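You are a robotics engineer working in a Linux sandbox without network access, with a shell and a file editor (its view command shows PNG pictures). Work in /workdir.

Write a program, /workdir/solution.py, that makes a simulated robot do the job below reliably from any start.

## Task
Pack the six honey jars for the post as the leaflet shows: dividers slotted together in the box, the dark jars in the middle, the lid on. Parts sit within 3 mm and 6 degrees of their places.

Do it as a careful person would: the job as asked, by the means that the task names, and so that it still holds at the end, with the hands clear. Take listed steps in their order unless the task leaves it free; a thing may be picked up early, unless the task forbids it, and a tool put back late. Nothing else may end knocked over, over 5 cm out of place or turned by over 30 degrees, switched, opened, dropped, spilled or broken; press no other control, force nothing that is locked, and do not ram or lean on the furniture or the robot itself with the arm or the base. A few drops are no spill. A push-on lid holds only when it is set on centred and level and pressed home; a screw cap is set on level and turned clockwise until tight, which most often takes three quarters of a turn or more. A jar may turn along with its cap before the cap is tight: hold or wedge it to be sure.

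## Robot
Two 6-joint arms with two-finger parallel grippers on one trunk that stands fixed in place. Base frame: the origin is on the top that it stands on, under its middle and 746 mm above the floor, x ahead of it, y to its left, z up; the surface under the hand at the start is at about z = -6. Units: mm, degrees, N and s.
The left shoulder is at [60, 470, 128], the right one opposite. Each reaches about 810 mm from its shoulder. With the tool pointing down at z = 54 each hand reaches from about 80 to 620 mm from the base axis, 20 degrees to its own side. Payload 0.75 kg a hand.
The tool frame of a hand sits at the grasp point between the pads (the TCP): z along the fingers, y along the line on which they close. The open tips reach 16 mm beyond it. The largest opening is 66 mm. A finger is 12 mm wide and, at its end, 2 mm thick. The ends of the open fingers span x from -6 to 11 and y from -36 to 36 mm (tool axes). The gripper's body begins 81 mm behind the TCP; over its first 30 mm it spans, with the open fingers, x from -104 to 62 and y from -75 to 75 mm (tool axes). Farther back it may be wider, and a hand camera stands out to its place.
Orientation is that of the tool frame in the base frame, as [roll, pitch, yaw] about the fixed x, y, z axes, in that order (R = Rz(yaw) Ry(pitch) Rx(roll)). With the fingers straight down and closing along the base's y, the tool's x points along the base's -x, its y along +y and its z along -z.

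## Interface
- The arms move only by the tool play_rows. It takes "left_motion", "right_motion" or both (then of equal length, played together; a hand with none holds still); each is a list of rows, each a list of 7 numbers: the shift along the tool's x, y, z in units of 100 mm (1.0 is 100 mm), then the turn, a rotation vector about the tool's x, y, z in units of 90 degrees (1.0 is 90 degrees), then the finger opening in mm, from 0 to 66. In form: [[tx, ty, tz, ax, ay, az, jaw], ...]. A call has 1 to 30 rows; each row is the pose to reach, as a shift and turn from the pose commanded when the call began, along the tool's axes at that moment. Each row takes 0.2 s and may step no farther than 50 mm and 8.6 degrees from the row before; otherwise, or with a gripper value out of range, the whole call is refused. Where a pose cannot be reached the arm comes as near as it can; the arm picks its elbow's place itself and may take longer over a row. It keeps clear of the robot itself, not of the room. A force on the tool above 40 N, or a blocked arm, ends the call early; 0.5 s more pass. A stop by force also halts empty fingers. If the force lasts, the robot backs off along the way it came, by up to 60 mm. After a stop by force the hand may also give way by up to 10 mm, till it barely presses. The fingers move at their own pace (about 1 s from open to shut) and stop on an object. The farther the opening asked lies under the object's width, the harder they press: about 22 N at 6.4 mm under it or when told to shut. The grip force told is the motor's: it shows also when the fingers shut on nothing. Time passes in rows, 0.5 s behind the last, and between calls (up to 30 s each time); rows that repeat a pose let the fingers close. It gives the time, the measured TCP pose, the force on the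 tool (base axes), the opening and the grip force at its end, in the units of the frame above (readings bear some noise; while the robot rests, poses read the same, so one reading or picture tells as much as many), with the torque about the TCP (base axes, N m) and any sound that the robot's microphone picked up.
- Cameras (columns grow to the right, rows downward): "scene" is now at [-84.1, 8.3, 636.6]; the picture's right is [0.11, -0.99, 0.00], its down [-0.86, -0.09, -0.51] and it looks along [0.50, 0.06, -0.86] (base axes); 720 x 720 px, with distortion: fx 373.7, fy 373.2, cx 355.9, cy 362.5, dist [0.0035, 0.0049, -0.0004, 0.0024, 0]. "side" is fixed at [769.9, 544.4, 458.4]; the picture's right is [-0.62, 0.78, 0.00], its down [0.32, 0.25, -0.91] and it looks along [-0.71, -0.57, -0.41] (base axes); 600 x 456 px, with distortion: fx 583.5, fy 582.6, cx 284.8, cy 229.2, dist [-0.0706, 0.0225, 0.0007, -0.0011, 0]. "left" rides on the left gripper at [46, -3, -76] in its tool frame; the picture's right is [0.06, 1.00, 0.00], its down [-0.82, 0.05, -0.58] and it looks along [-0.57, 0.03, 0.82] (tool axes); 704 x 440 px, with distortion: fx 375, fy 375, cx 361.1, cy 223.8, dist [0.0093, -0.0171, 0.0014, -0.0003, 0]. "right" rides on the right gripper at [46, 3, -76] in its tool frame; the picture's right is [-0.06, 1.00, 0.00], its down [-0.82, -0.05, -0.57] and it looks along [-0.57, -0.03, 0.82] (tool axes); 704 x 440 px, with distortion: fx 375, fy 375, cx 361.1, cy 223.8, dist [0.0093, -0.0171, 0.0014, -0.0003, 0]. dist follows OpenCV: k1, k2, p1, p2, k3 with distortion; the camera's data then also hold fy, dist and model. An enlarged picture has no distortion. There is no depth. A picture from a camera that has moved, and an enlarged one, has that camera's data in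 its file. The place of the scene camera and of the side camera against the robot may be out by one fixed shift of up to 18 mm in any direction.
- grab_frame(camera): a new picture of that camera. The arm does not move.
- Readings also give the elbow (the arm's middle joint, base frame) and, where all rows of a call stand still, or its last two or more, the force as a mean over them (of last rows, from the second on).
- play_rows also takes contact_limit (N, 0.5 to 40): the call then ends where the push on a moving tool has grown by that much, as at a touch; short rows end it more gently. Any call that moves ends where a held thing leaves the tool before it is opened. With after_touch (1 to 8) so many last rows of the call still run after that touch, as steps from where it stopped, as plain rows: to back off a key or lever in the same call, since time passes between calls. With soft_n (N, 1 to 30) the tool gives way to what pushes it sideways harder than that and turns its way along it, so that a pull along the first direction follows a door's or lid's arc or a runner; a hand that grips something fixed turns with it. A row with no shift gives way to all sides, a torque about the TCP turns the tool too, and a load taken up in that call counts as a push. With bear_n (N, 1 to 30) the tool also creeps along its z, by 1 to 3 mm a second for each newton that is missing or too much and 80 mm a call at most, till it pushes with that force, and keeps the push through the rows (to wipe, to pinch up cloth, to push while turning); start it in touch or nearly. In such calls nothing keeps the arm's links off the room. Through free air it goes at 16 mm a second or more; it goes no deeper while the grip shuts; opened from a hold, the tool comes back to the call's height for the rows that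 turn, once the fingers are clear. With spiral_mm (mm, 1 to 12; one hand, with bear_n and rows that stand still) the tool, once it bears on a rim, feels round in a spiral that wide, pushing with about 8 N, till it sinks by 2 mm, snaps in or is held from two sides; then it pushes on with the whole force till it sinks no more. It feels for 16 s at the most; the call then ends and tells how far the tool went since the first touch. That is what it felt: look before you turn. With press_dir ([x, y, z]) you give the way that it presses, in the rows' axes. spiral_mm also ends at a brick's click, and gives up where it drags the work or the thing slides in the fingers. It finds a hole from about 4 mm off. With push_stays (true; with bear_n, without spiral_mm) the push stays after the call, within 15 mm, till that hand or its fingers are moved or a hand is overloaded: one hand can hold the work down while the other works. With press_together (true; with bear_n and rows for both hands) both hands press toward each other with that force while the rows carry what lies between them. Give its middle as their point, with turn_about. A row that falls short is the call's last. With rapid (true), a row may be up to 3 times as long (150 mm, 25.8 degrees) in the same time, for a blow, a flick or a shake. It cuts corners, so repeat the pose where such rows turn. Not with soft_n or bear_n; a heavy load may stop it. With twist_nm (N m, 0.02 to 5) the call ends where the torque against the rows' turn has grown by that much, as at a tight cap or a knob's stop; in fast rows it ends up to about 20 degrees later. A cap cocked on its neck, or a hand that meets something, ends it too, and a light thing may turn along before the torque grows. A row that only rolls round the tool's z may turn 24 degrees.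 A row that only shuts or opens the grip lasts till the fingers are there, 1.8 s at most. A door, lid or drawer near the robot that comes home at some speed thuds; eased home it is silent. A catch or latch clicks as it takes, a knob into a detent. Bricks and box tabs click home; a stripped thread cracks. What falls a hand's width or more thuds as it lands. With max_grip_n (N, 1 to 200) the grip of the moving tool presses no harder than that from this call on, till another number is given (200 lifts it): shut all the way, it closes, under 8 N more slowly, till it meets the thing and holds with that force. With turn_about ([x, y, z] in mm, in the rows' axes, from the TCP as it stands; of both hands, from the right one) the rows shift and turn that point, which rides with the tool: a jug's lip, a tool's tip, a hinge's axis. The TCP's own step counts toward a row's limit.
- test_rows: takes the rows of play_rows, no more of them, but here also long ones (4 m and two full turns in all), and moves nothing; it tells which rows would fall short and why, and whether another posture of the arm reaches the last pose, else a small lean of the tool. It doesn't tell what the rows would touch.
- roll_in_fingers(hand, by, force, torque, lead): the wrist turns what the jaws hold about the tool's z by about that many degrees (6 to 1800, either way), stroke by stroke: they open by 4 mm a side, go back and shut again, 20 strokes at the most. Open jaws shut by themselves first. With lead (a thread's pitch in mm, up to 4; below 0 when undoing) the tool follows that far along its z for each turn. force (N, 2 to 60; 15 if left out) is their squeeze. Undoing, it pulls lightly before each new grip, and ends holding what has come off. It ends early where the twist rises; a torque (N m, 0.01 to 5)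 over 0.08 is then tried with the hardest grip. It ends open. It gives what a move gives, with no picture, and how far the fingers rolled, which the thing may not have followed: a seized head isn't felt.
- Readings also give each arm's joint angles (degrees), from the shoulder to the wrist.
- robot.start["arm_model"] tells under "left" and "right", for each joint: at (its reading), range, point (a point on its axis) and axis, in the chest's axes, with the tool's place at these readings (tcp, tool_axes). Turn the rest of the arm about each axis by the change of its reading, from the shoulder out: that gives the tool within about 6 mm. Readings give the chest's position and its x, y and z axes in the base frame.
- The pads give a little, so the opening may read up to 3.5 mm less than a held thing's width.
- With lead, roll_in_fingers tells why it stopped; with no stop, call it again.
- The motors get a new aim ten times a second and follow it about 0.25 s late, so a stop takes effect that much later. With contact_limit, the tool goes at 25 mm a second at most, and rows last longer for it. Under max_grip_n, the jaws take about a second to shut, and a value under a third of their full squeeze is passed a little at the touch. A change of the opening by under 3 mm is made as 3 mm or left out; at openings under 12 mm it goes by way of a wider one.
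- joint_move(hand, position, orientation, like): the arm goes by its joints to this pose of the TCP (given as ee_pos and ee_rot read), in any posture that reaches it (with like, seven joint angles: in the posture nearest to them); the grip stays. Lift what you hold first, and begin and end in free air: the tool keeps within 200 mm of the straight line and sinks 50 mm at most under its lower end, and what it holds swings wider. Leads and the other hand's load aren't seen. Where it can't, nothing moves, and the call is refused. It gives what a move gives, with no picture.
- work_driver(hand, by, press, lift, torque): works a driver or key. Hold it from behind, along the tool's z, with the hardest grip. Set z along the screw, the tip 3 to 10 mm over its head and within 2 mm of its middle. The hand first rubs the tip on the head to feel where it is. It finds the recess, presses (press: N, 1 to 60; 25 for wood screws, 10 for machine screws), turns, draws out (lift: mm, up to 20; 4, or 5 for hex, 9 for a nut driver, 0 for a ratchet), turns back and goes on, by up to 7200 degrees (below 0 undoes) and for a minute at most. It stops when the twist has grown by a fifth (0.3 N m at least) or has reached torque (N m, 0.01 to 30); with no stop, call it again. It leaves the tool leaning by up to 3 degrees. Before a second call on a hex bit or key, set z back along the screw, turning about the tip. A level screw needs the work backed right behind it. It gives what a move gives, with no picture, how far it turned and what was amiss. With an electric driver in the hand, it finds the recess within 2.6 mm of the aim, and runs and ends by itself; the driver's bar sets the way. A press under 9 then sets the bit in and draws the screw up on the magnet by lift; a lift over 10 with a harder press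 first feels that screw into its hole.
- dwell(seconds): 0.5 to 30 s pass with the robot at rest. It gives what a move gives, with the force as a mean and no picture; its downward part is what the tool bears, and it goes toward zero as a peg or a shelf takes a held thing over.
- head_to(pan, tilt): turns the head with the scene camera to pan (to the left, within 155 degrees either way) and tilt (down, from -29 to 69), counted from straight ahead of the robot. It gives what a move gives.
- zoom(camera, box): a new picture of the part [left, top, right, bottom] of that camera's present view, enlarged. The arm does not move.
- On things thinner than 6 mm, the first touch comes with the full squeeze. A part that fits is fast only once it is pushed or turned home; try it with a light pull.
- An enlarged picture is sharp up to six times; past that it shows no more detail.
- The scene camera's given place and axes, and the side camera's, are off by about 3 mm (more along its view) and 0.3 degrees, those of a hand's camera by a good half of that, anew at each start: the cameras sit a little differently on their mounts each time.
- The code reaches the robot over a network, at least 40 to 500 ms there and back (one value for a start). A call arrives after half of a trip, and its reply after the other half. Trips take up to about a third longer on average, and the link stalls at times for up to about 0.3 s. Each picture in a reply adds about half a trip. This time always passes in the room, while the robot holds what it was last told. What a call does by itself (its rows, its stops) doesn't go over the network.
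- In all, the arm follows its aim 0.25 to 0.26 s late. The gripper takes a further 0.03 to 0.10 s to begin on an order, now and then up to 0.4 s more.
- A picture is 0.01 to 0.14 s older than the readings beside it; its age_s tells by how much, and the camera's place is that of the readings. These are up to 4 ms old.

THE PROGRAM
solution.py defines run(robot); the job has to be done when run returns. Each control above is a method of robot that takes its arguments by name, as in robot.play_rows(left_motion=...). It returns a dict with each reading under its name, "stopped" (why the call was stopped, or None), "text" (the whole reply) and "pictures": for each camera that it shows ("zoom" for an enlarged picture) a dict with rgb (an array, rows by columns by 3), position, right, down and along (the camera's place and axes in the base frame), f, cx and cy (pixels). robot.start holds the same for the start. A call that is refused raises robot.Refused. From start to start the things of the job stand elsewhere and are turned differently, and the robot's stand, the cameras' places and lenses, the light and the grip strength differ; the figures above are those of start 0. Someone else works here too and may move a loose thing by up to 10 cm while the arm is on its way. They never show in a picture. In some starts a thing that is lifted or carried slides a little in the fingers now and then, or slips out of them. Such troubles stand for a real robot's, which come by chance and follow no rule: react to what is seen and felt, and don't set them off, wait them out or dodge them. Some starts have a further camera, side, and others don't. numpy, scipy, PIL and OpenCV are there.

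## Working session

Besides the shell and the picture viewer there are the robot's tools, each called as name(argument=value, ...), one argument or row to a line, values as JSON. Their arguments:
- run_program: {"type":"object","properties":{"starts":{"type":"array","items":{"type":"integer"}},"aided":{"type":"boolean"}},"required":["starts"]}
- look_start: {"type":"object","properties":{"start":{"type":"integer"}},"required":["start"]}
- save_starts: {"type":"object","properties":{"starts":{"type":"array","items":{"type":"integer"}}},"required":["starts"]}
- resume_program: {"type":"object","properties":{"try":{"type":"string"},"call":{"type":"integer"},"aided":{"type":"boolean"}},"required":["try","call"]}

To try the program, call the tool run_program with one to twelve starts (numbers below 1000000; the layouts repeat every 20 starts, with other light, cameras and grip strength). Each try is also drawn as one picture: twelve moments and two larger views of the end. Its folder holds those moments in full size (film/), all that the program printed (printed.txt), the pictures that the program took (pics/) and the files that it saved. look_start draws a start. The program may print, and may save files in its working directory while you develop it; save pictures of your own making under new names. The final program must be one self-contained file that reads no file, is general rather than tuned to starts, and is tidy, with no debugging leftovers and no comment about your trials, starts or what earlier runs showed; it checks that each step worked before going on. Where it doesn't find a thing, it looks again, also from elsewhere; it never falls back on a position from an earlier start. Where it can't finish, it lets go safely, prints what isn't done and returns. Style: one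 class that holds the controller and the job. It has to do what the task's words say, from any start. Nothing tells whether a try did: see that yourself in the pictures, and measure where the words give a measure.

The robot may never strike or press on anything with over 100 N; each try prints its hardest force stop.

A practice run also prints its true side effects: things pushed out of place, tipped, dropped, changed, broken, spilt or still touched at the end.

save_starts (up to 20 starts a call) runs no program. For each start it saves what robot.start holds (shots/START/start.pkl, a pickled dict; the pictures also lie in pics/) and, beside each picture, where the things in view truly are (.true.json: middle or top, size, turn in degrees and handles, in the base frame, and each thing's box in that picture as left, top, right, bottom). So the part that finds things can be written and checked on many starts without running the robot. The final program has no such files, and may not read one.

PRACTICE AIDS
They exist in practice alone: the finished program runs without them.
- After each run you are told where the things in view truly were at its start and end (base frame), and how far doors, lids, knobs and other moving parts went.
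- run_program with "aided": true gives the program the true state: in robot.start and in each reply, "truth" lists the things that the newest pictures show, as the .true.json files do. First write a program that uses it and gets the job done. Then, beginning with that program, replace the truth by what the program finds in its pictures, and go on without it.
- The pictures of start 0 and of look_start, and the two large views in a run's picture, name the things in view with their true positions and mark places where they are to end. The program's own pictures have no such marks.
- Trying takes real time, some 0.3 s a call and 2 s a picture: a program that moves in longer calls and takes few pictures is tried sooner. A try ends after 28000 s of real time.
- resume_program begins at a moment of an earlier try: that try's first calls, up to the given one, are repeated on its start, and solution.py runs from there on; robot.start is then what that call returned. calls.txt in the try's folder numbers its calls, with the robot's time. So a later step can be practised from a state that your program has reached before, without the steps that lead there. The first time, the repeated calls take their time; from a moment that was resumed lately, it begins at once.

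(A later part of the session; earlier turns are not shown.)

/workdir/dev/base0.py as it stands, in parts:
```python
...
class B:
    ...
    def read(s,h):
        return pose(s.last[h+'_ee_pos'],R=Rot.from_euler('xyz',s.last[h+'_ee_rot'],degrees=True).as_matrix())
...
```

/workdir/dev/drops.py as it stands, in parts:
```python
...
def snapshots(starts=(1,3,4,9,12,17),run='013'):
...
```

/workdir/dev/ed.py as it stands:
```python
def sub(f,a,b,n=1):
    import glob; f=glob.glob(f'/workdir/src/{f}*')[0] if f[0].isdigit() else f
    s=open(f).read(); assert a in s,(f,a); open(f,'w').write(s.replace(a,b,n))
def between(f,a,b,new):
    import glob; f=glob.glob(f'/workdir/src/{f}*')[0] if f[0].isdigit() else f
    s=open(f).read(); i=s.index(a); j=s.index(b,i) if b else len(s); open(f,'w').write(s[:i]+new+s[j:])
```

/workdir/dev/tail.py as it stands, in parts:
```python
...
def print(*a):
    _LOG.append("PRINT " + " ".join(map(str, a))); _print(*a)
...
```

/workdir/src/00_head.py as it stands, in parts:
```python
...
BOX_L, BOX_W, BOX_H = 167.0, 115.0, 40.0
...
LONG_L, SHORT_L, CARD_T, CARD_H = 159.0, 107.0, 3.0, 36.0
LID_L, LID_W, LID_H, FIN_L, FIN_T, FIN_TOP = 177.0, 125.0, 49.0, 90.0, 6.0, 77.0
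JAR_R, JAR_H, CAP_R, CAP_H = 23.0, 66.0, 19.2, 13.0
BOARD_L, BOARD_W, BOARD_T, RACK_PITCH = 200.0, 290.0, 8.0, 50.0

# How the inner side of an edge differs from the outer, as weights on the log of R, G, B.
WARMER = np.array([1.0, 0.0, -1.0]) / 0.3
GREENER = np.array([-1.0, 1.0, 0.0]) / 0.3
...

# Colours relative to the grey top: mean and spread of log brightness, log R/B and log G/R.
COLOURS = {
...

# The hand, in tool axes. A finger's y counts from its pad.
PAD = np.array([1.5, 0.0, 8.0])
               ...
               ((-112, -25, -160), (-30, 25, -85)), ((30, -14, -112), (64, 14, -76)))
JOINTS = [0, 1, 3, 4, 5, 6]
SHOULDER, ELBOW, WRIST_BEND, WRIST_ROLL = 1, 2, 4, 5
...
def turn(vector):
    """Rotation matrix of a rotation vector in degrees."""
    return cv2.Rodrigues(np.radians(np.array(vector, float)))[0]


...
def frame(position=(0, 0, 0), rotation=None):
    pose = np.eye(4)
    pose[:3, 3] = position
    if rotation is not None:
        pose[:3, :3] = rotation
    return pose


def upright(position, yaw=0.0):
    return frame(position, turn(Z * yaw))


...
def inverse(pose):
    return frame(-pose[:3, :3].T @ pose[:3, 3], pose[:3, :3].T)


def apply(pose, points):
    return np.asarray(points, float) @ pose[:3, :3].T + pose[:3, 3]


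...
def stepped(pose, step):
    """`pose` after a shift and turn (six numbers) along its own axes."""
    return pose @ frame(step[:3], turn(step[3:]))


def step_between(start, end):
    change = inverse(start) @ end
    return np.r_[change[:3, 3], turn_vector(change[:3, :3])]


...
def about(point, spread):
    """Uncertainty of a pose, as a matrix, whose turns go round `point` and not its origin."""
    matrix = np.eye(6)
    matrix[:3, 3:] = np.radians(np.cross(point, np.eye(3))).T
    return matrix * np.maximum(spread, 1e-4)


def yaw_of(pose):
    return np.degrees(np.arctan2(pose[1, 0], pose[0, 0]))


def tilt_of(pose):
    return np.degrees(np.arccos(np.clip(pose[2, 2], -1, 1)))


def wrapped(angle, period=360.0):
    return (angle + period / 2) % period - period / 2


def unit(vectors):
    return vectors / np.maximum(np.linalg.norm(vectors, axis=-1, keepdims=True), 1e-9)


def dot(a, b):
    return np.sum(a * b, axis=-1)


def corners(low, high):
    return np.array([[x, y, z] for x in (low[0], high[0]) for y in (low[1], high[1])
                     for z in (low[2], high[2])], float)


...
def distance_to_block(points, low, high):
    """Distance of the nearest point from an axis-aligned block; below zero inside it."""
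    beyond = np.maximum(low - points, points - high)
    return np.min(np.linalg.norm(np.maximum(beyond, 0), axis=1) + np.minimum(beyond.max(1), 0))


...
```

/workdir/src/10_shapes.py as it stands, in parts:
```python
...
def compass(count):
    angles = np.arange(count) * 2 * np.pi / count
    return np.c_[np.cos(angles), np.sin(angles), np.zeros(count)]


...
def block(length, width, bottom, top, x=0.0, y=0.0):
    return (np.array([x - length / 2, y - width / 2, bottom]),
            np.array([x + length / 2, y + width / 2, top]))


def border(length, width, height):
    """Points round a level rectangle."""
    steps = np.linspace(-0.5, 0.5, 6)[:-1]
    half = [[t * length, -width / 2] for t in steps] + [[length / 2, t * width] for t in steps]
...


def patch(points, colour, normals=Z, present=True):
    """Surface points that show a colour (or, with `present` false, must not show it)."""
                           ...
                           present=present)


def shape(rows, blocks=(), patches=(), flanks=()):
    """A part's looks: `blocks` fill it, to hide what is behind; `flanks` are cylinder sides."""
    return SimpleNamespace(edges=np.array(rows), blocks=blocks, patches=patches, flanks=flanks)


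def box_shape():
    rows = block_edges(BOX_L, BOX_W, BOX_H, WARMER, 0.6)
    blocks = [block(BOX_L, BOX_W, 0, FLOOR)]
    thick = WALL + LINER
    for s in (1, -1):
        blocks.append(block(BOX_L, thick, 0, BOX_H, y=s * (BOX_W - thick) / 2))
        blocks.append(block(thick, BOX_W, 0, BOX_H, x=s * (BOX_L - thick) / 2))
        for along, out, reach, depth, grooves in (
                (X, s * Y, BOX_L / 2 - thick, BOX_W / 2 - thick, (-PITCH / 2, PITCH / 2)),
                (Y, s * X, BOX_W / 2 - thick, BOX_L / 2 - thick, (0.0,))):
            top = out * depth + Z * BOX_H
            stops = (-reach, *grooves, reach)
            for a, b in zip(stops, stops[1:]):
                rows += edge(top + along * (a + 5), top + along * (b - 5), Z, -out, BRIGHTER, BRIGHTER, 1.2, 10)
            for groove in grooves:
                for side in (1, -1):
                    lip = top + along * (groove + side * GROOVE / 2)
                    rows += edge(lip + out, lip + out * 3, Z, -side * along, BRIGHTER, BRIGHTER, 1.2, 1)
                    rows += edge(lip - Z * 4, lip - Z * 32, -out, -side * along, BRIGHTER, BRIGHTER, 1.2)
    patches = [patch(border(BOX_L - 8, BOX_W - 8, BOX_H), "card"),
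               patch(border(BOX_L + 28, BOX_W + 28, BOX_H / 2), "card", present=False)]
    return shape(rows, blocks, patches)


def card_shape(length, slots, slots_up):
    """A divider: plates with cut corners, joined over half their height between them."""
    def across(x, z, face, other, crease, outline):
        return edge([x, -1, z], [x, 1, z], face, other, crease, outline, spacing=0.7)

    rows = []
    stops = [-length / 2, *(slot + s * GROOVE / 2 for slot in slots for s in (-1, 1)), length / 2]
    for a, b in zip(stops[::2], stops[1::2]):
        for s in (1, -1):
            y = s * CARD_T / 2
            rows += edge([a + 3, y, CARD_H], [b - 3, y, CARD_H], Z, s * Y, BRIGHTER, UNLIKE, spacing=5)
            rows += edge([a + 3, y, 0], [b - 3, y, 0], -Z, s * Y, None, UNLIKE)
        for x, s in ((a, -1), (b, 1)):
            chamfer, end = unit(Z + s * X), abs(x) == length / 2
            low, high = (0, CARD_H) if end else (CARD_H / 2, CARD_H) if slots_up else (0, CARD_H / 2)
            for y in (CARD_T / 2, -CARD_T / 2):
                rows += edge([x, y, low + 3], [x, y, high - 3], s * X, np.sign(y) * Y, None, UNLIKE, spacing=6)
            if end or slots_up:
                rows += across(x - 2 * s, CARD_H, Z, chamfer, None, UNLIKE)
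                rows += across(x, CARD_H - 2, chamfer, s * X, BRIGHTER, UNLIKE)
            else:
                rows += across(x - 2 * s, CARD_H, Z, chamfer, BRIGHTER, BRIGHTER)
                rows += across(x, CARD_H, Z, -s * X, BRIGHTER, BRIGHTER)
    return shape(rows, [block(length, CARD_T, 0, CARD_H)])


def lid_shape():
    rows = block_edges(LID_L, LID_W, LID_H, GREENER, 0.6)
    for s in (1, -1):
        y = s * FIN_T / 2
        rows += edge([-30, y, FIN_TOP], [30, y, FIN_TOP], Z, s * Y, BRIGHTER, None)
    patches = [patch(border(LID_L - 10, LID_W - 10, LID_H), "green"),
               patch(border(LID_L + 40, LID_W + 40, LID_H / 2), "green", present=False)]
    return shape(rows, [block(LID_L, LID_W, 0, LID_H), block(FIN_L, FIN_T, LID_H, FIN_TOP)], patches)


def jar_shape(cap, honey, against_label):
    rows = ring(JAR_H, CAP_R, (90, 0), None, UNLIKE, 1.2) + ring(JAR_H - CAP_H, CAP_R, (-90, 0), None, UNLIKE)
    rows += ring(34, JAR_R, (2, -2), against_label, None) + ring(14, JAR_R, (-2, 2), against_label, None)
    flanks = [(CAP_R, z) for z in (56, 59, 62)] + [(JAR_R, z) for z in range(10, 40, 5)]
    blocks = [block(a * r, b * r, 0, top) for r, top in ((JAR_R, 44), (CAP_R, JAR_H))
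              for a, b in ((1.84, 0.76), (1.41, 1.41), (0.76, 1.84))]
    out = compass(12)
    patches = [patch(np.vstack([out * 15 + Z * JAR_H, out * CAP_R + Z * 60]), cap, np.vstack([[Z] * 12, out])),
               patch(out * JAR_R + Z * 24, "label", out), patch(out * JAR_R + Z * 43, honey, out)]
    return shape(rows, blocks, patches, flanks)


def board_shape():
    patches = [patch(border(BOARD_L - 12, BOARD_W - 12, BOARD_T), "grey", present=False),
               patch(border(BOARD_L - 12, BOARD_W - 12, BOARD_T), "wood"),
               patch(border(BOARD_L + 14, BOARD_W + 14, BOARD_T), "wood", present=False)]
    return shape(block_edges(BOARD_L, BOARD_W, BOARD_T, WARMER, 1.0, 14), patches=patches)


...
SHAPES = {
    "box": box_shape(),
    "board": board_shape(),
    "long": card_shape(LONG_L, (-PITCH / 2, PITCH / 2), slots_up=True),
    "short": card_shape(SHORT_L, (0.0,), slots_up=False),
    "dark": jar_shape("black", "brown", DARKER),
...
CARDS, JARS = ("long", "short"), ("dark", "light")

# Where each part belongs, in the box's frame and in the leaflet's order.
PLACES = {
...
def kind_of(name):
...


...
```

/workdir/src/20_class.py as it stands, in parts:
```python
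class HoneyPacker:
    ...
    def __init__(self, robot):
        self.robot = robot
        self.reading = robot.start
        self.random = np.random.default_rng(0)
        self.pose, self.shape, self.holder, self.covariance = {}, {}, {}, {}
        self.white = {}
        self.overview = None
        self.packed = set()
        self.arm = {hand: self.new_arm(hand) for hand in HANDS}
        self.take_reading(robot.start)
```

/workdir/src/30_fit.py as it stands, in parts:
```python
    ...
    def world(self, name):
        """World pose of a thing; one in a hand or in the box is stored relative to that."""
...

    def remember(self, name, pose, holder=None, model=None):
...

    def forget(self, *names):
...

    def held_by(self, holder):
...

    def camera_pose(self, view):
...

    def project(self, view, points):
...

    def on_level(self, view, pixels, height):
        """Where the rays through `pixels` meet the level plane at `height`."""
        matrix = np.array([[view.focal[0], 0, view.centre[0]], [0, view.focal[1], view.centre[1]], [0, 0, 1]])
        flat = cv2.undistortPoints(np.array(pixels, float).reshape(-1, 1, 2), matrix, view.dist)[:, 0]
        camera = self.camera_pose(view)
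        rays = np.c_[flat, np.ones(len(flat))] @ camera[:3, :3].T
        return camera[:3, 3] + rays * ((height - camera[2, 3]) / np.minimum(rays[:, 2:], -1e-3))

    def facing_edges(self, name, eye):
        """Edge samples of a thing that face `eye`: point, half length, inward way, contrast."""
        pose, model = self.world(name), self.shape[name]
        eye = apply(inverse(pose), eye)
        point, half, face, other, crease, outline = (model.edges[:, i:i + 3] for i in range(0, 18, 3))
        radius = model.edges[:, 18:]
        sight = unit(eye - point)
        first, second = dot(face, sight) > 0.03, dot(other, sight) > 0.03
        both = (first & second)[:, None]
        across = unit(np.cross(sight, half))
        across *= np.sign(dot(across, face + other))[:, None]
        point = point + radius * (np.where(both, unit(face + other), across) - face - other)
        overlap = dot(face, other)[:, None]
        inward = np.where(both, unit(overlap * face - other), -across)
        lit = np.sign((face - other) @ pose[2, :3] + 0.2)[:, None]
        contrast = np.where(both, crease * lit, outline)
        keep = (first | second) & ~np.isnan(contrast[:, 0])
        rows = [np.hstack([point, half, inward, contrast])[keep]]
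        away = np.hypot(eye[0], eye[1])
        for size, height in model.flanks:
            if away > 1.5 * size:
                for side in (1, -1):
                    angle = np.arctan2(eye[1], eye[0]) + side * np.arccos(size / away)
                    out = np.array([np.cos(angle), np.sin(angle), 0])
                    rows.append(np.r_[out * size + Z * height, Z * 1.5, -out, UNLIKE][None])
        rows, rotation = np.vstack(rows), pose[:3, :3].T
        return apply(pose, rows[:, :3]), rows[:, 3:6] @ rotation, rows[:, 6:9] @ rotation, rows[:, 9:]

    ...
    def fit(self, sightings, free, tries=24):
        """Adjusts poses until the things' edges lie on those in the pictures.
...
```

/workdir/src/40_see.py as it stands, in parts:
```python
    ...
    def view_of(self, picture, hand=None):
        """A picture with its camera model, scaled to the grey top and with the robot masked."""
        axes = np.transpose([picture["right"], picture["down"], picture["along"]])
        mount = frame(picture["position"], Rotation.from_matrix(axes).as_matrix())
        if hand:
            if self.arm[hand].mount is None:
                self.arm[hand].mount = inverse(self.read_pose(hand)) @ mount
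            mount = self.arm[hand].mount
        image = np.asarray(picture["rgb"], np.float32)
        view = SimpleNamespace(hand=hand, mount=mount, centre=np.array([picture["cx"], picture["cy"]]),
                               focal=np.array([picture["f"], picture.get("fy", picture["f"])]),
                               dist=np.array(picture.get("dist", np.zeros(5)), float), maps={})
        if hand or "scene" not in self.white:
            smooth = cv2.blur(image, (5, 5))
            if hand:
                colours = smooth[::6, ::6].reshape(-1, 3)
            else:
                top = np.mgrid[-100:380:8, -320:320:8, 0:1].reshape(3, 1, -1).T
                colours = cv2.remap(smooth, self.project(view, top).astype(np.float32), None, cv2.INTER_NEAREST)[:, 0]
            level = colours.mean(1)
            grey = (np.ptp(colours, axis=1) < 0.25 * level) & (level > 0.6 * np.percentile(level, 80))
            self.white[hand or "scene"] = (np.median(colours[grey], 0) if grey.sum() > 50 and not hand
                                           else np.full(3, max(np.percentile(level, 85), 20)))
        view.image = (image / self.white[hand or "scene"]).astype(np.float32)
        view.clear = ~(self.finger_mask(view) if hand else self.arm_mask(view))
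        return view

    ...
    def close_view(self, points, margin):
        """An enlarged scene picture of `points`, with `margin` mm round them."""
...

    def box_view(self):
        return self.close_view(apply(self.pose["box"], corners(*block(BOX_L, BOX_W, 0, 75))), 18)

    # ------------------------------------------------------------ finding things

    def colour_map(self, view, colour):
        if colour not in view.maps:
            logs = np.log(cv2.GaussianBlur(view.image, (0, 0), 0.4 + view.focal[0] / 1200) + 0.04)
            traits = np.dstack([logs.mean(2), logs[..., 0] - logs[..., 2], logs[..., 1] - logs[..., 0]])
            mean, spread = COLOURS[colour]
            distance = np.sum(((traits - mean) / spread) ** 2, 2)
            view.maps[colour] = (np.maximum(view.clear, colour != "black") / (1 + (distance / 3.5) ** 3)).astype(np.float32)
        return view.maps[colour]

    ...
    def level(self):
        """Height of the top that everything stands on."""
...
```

```bash
cd /workdir && cp -r src /tmp/src_v12 && mkdir -p dev/old && cat src/*.py > dev/old/v12.py && python3 - <<'E'
exec(open('dev/ed.py').read())
between('00','# Colours relative','# The hand, in tool axes','''# Colours of level faces against the grey top: mean and spread of log brightness, log R/B and log G/R.
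COLOURS = {
    "card": ((-0.5, 0.82, -0.29), (0.6, 0.18, 0.08)),
    "wood": ((-0.3, 0.47, -0.18), (0.4, 0.11, 0.07)),
    "green": ((-0.9, -0.05, 0.37), (0.6, 0.2, 0.13)),
    "gold": ((0.0, 1.15, -0.2), (0.3, 0.28, 0.07)),
    "black": ((-0.7, -0.05, 0.0), (0.3, 0.16, 0.08)),
    "label": ((0.47, 0.1, -0.03), (0.3, 0.15, 0.08)),
    "amber": ((-0.05, 1.05, -0.35), (0.3, 0.35, 0.09)),
    "brown": ((-0.65, 0.32, -0.22), (0.35, 0.35, 0.16)),
    "grey": ((-0.15, 0.0, 0.0), (0.4, 0.12, 0.07)),
}
SHADE = np.array([-0.8, 0.25, -0.09])  # what an upright face adds to these

''')
sub('00','def corners(','''def resemblance(traits, colour):
    """How well (0 to 1) the traits of a level face agree with a colour."""
    mean, spread = COLOURS[colour]
    return 1 / (1 + (np.sum(((traits - mean) / spread) ** 2, -1) / 3.5) ** 3)


def corners(''')
between('10','    patches = [patch(np.vstack([out * 15','    return shape(rows, blocks, patches, flanks)','''    patches = [patch(np.vstack([out * 14 + Z * JAR_H, out * CAP_R + Z * 60]), cap, np.vstack([[Z] * 12, out])),
               patch(out * JAR_R + Z * 24, "label", out),
               patch(np.vstack([out * JAR_R + Z * 42, out * JAR_R + Z * 7]), honey, np.vstack([out, out]))]
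''')
between('10','def shape(','def box_shape','''def shape(rows, height=0.0, blocks=(), patches=(), flanks=()):
    """A part's looks: `blocks` fill it, to hide what is behind; `flanks` are cylinder sides."""
    edges, middle = np.array(rows), Z * height / 2
    return SimpleNamespace(edges=edges, middle=middle, radius=np.linalg.norm(edges[:, :3] - middle, axis=1).max(),
                           blocks=blocks, patches=patches, flanks=flanks)


''')
sub('10','return shape(rows, blocks, patches)','return shape(rows, BOX_H, blocks, patches)')
sub('10','return shape(rows, [block(length','return shape(rows, CARD_H, [block(length')
sub('10','return shape(rows, [block(LID_L','return shape(rows, FIN_TOP, [block(LID_L')
sub('10','return shape(rows, blocks, patches, flanks)','return shape(rows, JAR_H, blocks, patches, flanks)')
between('10','    patches = [patch(border(BOARD_L - 12','               patch(border(BOARD_L + 14','''    patches = [patch(border(BOARD_L - 12, BOARD_W - 12, BOARD_T), "wood"),
               patch(border(BOARD_L - 12, BOARD_W - 12, BOARD_T), "grey", present=False),
''')
sub('10','''# Where each part belongs''','''
def rest(pose, yaws, doubt, least, steady=True):
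    """A way in which a part may rest on the top: at which `yaws` to look for it, how far off
    such a guess may be, and which share of its edges must show. Unless `steady`, it may also
    lean on or lie on top of other things."""
    return SimpleNamespace(poses=np.array([upright(0 * X, yaw) @ pose for yaw in yaws]), doubt=np.array(doubt, float),
                           least=least, steady=steady)


ON_BOARD, ON_SIDE = frame(Z * BOARD_T), frame([-JAR_H / 2, 0, JAR_R + 4], turn(Y * 90))
JAR_RESTS = (rest(ON_BOARD, [0], [4, 4, 4, 0.2, 0.2, 0], 0.7),
             rest(ON_BOARD, [0], [4, 4, 4, 18, 18, 0], 0.65, steady=False),
             rest(ON_SIDE, range(0, 360, 20), [4, 4, 4, 15, 15, 0], 0.65, steady=False))
RESTS = {
    "box": (rest(frame(), range(0, 180, 10), [7, 7, 9, 0.3, 0.3, 5], 0.5),),
    "board": (rest(frame(), range(0, 180, 6), [8, 8, 1, 0.2, 0.2, 4], 0.45),),
    "dark": JAR_RESTS,
    "light": JAR_RESTS,
    "lid": (rest(ON_BOARD, range(0, 180, 10), [7, 7, 7, 1, 1, 5], 0.8),
            rest(ON_BOARD, range(0, 180, 10), [7, 7, 7, 12, 10, 8], 0.6, steady=False)),
}

# Where each part belongs''')
between('30','    def on_level','    def facing_edges','')
sub('40',', maps={})',', traits=None)')
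between('40','    def colour_map',None,'''    def traits(self, view, points):
        """Log brightness, log R/B and log G/R at a grid of points; like no colour where they don't show."""
        if view.traits is None:
            logs = np.log(cv2.GaussianBlur(view.image, (0, 0), 0.4 + view.focal[0] / 1200) + 0.04)
            view.traits = np.dstack([logs.mean(2), logs[..., 0] - logs[..., 2], logs[..., 1] - logs[..., 0]])
            view.traits[~view.clear] = (0, 0, 3)
        pixels = self.project(view, points).astype(np.float32)
        return cv2.remap(view.traits, pixels, None, cv2.INTER_LINEAR, borderValue=(0, 0, 3))

    def likeness(self, view, kind, poses, patches=None):
        """How well the picture's colours agree (0 to 1) with a part at each of `poses`."""
        poses = np.reshape(poses, (-1, 4, 4))
        rotations, origins = poses[:, :3, :3].transpose(0, 2, 1), poses[:, None, :3, 3]
        sight = unit(self.camera_pose(view)[:3, 3] - origins)
        samples, lights = [], []
        for spot in SHAPES[kind].patches[:patches]:
            normals = spot.normals @ rotations
            facing = np.maximum(dot(normals, sight), 0) ** 2 + 1e-6
            facing /= facing.sum(1, keepdims=True)
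            traits = self.traits(view, origins + spot.points @ rotations) - (1 - np.maximum(normals[..., 2:], 0)) * SHADE
            samples.append((spot, traits, facing))
            if spot.present:
                lights.append(dot(traits[..., 0], facing) - COLOURS[spot.colour][0][0])
        light = np.clip(np.mean(lights, 0), -0.4, 0.3)[:, None, None] * X
        score = np.ones(len(poses))
        for spot, traits, facing in samples:
            share = dot(resemblance(traits - light, spot.colour), facing)
            score *= share if spot.present else 1 - share
        return score

    def candidates(self, view, kind, resting):
        """The likeliest poses, by colour, of a part that rests in a given way."""
        model, step = SHAPES[kind], 4 if kind in JARS else 7
        grid = np.mgrid[-100:600:step, -520:520:step, 0:1].reshape(3, -1).T + Z * self.level()
        poses = []
        for pose in resting.poses:
            probes = apply(pose, model.patches[0].points[::5])
            hopeful = np.concatenate([self.traits(view, part[:, None] + probes) for part in np.array_split(grid, 4)])
            hopeful[..., 0] = np.minimum(hopeful[..., 0] - 0.3, 0) * 0 + COLOURS[model.patches[0].colour][0][0]
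            poses += [frame(spot) @ pose for spot in grid[resemblance(hopeful, model.patches[0].colour).mean(1) > 0.3]]
        return poses
''')
E
```

```text
(no output)
```

```bash
cd /workdir && python3 - <<'E'
exec(open('dev/ed.py').read())
between('40','    def candidates',None,'''    def candidates(self, view, kind, resting):
        """The likeliest poses, by colour, of a part that rests in a given way."""
        model, step = SHAPES[kind], 4 if kind in JARS else 7
        grid, spot = self.ground(step), model.patches[0]
        near = resemblance(self.traits(view, grid + apply(resting.poses[0], spot.points[0]) * Z), spot.colour) > 0.3
        grid = grid[cv2.distanceTransform(np.uint8(~near), cv2.DIST_L2, 3) * step < model.radius]
        if not len(grid):
            return []
        shifts = np.zeros((len(grid), 4, 4))
        shifts[:, :3, 3] = grid
        scores = np.hstack([[self.likeness(view, kind, pose + part) for pose in resting.poses]
                            for part in np.array_split(shifts, len(grid) // 2000 + 1)])
        found = []
        while len(found) < 10 and scores.max() > 0.06:
            i, j = np.unravel_index(scores.argmax(), scores.shape)
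            self.log("candidate", kind, grid[j], i, scores[i, j])  # DEV
            found.append(resting.poses[i] + shifts[j])
            scores[:, np.linalg.norm(grid - grid[j], axis=1) < 36] = 0
        return found

    def level(self):
        """Height of the top that everything stands on."""
        return self.pose["box"][2, 3] if "box" in self.pose else 0.0

    def ground(self, step):
        """A grid of points on the top, as far as the hands reach."""
        x, y = np.mgrid[GROUND[0]:GROUND[2]:step, GROUND[1]:GROUND[3]:step]
        return np.dstack([x, y, np.full(x.shape, self.level())])

    def confirm(self, view, name, guesses, doubt, least, holder=None):
        """Fits a part from each of `guesses` and keeps it in mind if its edges are really there."""
        best = (least, None)
        for guess in guesses:
            self.remember(name, guess, holder)
            share, count = self.fit([(view, [name])], {name: doubt})[view.hand or "scene", name]
            if share > best[0] and count >= 12:
                best = (share, self.world(name))
            if best[0] > 0.88:
                break
        self.forget(name)
        if best[1] is not None:
            self.remember(name, best[1], holder)
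        return best[1] is not None

    def home_in(self, view, name, guess, resting):
        """Takes a closer look at a guess. Where the part may lean, poses round it are tried too."""
        kind, model = kind_of(name), SHAPES[kind_of(name)]
        middle, doubt, guesses = apply(guess, model.middle), about(model.middle, resting.doubt), [guess]
        if not view.hand:
            view = self.view_round(middle, model.radius)
        if not resting.steady:
            back = unit(self.camera_pose(view)[:3, 3] - middle)
            poses = np.array([frame(back * self.random.uniform(-15, 75)) @ stepped(guess, doubt @ step)
                              for step in self.random.normal(size=(600, 6))])
            guesses += list(poses[np.argsort(-self.likeness(view, kind, poses))[:8]])
            along = np.r_[15 * back @ guess[:3, :3], 0, 0, 0]
            doubt = np.linalg.cholesky(doubt @ doubt.T / 3 + np.outer(along, along))
        if not self.confirm(view, name, guesses, doubt, resting.least):
            return False
        if self.likeness(view, kind, self.world(name))[0] < 0.1:
            self.forget(name)
        return name in self.pose

    def loose(self, kind):
        return [name for name in self.held_by(None) if kind_of(name) == kind]

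    def taken(self, kind, pose):
        """Whether a known thing fills the middle of a part at this pose."""
        middle = apply(pose, SHAPES[kind].middle)[None]
        return any(distance_to_block(apply(inverse(self.world(name)), middle), *part) < 6
                   for name, model in self.shape.items() if kind_of(name) in (*JARS, "lid") for part in model.blocks)

    def search(self, view, wanted):
        """Locates loose parts, as many of each kind as `wanted`, the likelier ways to rest first."""
        for restings in zip(*(RESTS[kind] for kind in wanted)):
            for (kind, count), resting in zip(wanted.items(), restings):
                for guess in self.candidates(view, kind, resting) if len(self.loose(kind)) < count else ():
                    if len(self.loose(kind)) < count and not (kind in JARS and self.taken(kind, guess)):
                        self.home_in(view, f"{kind} loose {len(self.loose(kind))}", guess, resting)

    def find_box(self):
        """Locates the box where it was last, or else anywhere; its ends keep their meaning."""
        last = self.pose.get("box")
        if last is not None:
            shaded = any(np.linalg.norm((self.world(lid) - last)[:2, 3]) < 120 for lid in self.loose("lid"))
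            if self.confirm(self.box_view(), "box", [last], [4, 4, 0.1, 0.02, 0.02, 3], 0.3 if shaded else 0.75):
                return
        self.search(self.overview, {"box": 1})
        found = [self.pose[name] for name in self.loose("box")]
        self.forget(*self.loose("box"))
        if last is not None:
            self.remember("box", last)
        if not found:
            raise RuntimeError("the box is not to be seen")
        if last is None:
            self.remember("box", found[0])
        else:
            swing = wrapped(yaw_of(found[0]) - yaw_of(last), 180)
            self.remember("box", last @ upright(step_between(last, found[0])[:3] * [1, 1, 0], swing))
            self.fit([(self.box_view(), ["box"])], {"box": [4, 4, 0.3, 0.1, 0.1, 2]})

    def find_racked_cards(self):
        """Locates the dividers that stand in the holders on their board."""
        self.search(self.overview, {"board": 1})
        for board in map(self.world, self.loose("board")):
            view = self.view_round(board[:3, 3], SHAPES["board"].radius)
            board = board @ upright([0, 0, BOARD_T], 0 if board[0, 1] > 0 else 180)
            for slot, kind in enumerate(("long", "short", "short")):
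                self.confirm(view, f"{kind} loose {len(self.loose(kind))}", [board @ frame(Y * (-5 - RACK_PITCH * slot))],
                             [6, 1, 0.5, 1, 0.1, 0.5], 0.6)
''')
between('40','    def box_view','    # ------------------------------------------------------------ finding','''    def view_round(self, middle, radius):
        """An enlarged view of a ball; one taken since the last overview serves again if it holds it."""
        for view in self.closer:
            pixels = self.project(view, middle + compass(8) * (radius + 8))
            if np.all((pixels > 0) & (pixels < view.clear.shape[::-1])) and np.ptp(pixels[:, 0]) > len(view.clear) / 4:
                return view
        self.closer.append(self.close_view(middle, max(radius + 15, 130)))
        return self.closer[-1]

    def box_view(self):
        return self.view_round(apply(self.pose["box"], Z * BOX_H), SHAPES["lid"].radius)

''')
sub('00','JOINTS = [','JOINTS = [',1)
sub('00','\n# How the inner side','GROUND = (-100, -520, 660, 520)  # least and greatest x and y of the work area\n\n# How the inner side')
sub('20','self.overview = None','self.overview, self.closer = None, []')
E
cat > dev/t20.py <<'E'
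exec(open('/workdir/dev/drops.py').read())
import time
for s,k,place,P,T in snapshots([int(a) for a in sys.argv[1:]]):
    if 'divider' in place: continue
    t=time.time();P.search(P.overview,{'lid':1});t1=time.time()
    try:P.find_box()
    except RuntimeError as e: print(e)
    P.search(P.overview,{'light':4,'dark':2});out=[]
    for kind,c,yaw,tilt in T:
        if kind in CARDS: continue
        e=[(np.linalg.norm(apply(P.pose[n],SHAPES[kind].middle)-c),n) for n in P.loose(kind)]
        if not e or min(e)[0]>25: out.append(f'MISS {kind} {c.round()} {tilt}');continue
        d,n=min(e)
        if tilt>3 or d>5 or tilt_of(P.pose[n])>3: out.append(f'{kind} {d:.1f} {tilt}/{tilt_of(P.pose[n]):.0f}')
        P.forget(n)
    print(s,k,f'{t1-t:.1f} {time.time()-t1:.1f}s z{P.robot.nz}',out,[('FALSE',n,P.pose[n][:3,3].round()) for n in P.held_by(None) if n!='box'])
E
(OMP_NUM_THREADS=1 python3 dev/t20.py 1 3 4 >/tmp/o1 2>&1 & OMP_NUM_THREADS=1 python3 dev/t20.py 9 12 17 > /tmp/o2 2>&1; wait); cat /tmp/o1 /tmp/o2
```

```text
1 3 0.9 1.2s z5 [] []
1 4 0.9 1.0s z4 [] []
1 5 0.8 2.8s z5 ['MISS light [274.  -1.  25.] 90'] []
1 6 0.8 2.9s z5 ['MISS light [274.  -1.  25.] 90'] []
1 7 2.9 1.9s z10 ['lid 1.2 16/16', 'MISS light [274.  -1.  25.] 90'] []
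3 3 1.1 10.9s z9 ['MISS dark [ 237. -176.   40.] 0'] []
3 4 0.9 12.1s z13 ['light 7.1 90/92', 'MISS dark [ 237. -176.   40.] 0'] []
3 5 1.0 13.1s z12 ['MISS light [168. -25.  64.] 49', 'MISS light [213. -11.  26.] 90', 'MISS dark [ 237. -176.   40.] 0'] []
3 6 1.0 13.8s z12 ['MISS light [168. -25.  64.] 49', 'MISS light [213. -11.  26.] 90', 'MISS dark [ 237. -176.   40.] 0'] []
3 7 3.4 13.5s z18 ['lid 1.1 12/12', 'MISS light [168. -25.  63.] 49', 'MISS light [213. -11.  26.] 90', 'MISS dark [ 237. -176.   40.] 0'] []
4 3 0.9 11.1s z10 ['MISS dark [180. -49.  34.] 49'] []
4 4 0.8 10.6s z10 ['MISS dark [180. -49.  34.] 49'] []
4 5 0.8 10.2s z10 ['MISS dark [180. -49.  34.] 49'] []
4 6 0.8 10.2s z10 ['MISS dark [180. -49.  34.] 49'] []
4 7 0.9 8.9s z7 ['light 2.7 85/86', 'dark 2.0 90/90'] []
4 8 2.9 9.2s z18 ['lid 0.8 13/12', 'light 2.7 85/86', 'dark 2.0 90/90'] []
9 3 1.1 9.1s z12 ['light 5.2 0/0', 'dark 2.2 90/90'] []
9 4 1.1 9.4s z8 ['light 5.3 0/0', 'dark 1.4 90/90', 'dark 3.4 90/91'] []
9 5 1.1 11.9s z10 ['light 1.0 90/90', 'light 6.1 0/0', 'dark 1.3 90/90', 'dark 6.4 90/92'] []
9 6 1.1 11.7s z9 ['MISS light [120.   5.  30.] 90', 'light 2.3 90/90', 'dark 2.0 90/90', 'dark 6.8 90/91'] []
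9 7 1.2 10.3s z10 ['light 1.8 90/90', 'light 2.1 90/90', 'dark 1.4 90/90', 'dark 5.7 90/91'] []
9 8 3.8 11.9s z19 ['lid 1.4 12/11', 'MISS light [120.   5.  30.] 90', 'MISS light [250.  39.  26.] 90', 'dark 1.4 90/90', 'dark 6.4 90/91'] []
12 3 1.0 0.9s z4 [] []
12 4 0.8 1.1s z5 [] []
12 5 0.8 2.1s z5 ['light 5.6 86/87'] []
12 6 0.8 2.1s z6 ['light 6.1 90/92', 'light 6.4 90/92'] []
12 7 0.9 2.1s z6 ['light 5.2 90/92', 'light 3.8 90/91'] []
17 3 0.9 9.0s z6 ['dark 3.3 90/90'] []
17 4 0.9 9.1s z7 ['dark 3.1 90/90', 'dark 6.7 90/91'] []
17 5 0.8 8.6s z6 ['dark 2.9 90/90', 'dark 7.9 90/91'] []
17 6 0.9 8.4s z6 ['dark 3.0 90/90', 'dark 9.5 90/92'] []
17 7 0.7 8.8s z7 ['dark 0.8 90/90', 'dark 11.8 90/92'] []
17 8 5.3 9.2s z17 ['MISS lid [322. 167.  65.] 20', 'dark 0.7 90/90', 'dark 9.8 90/92'] []
```

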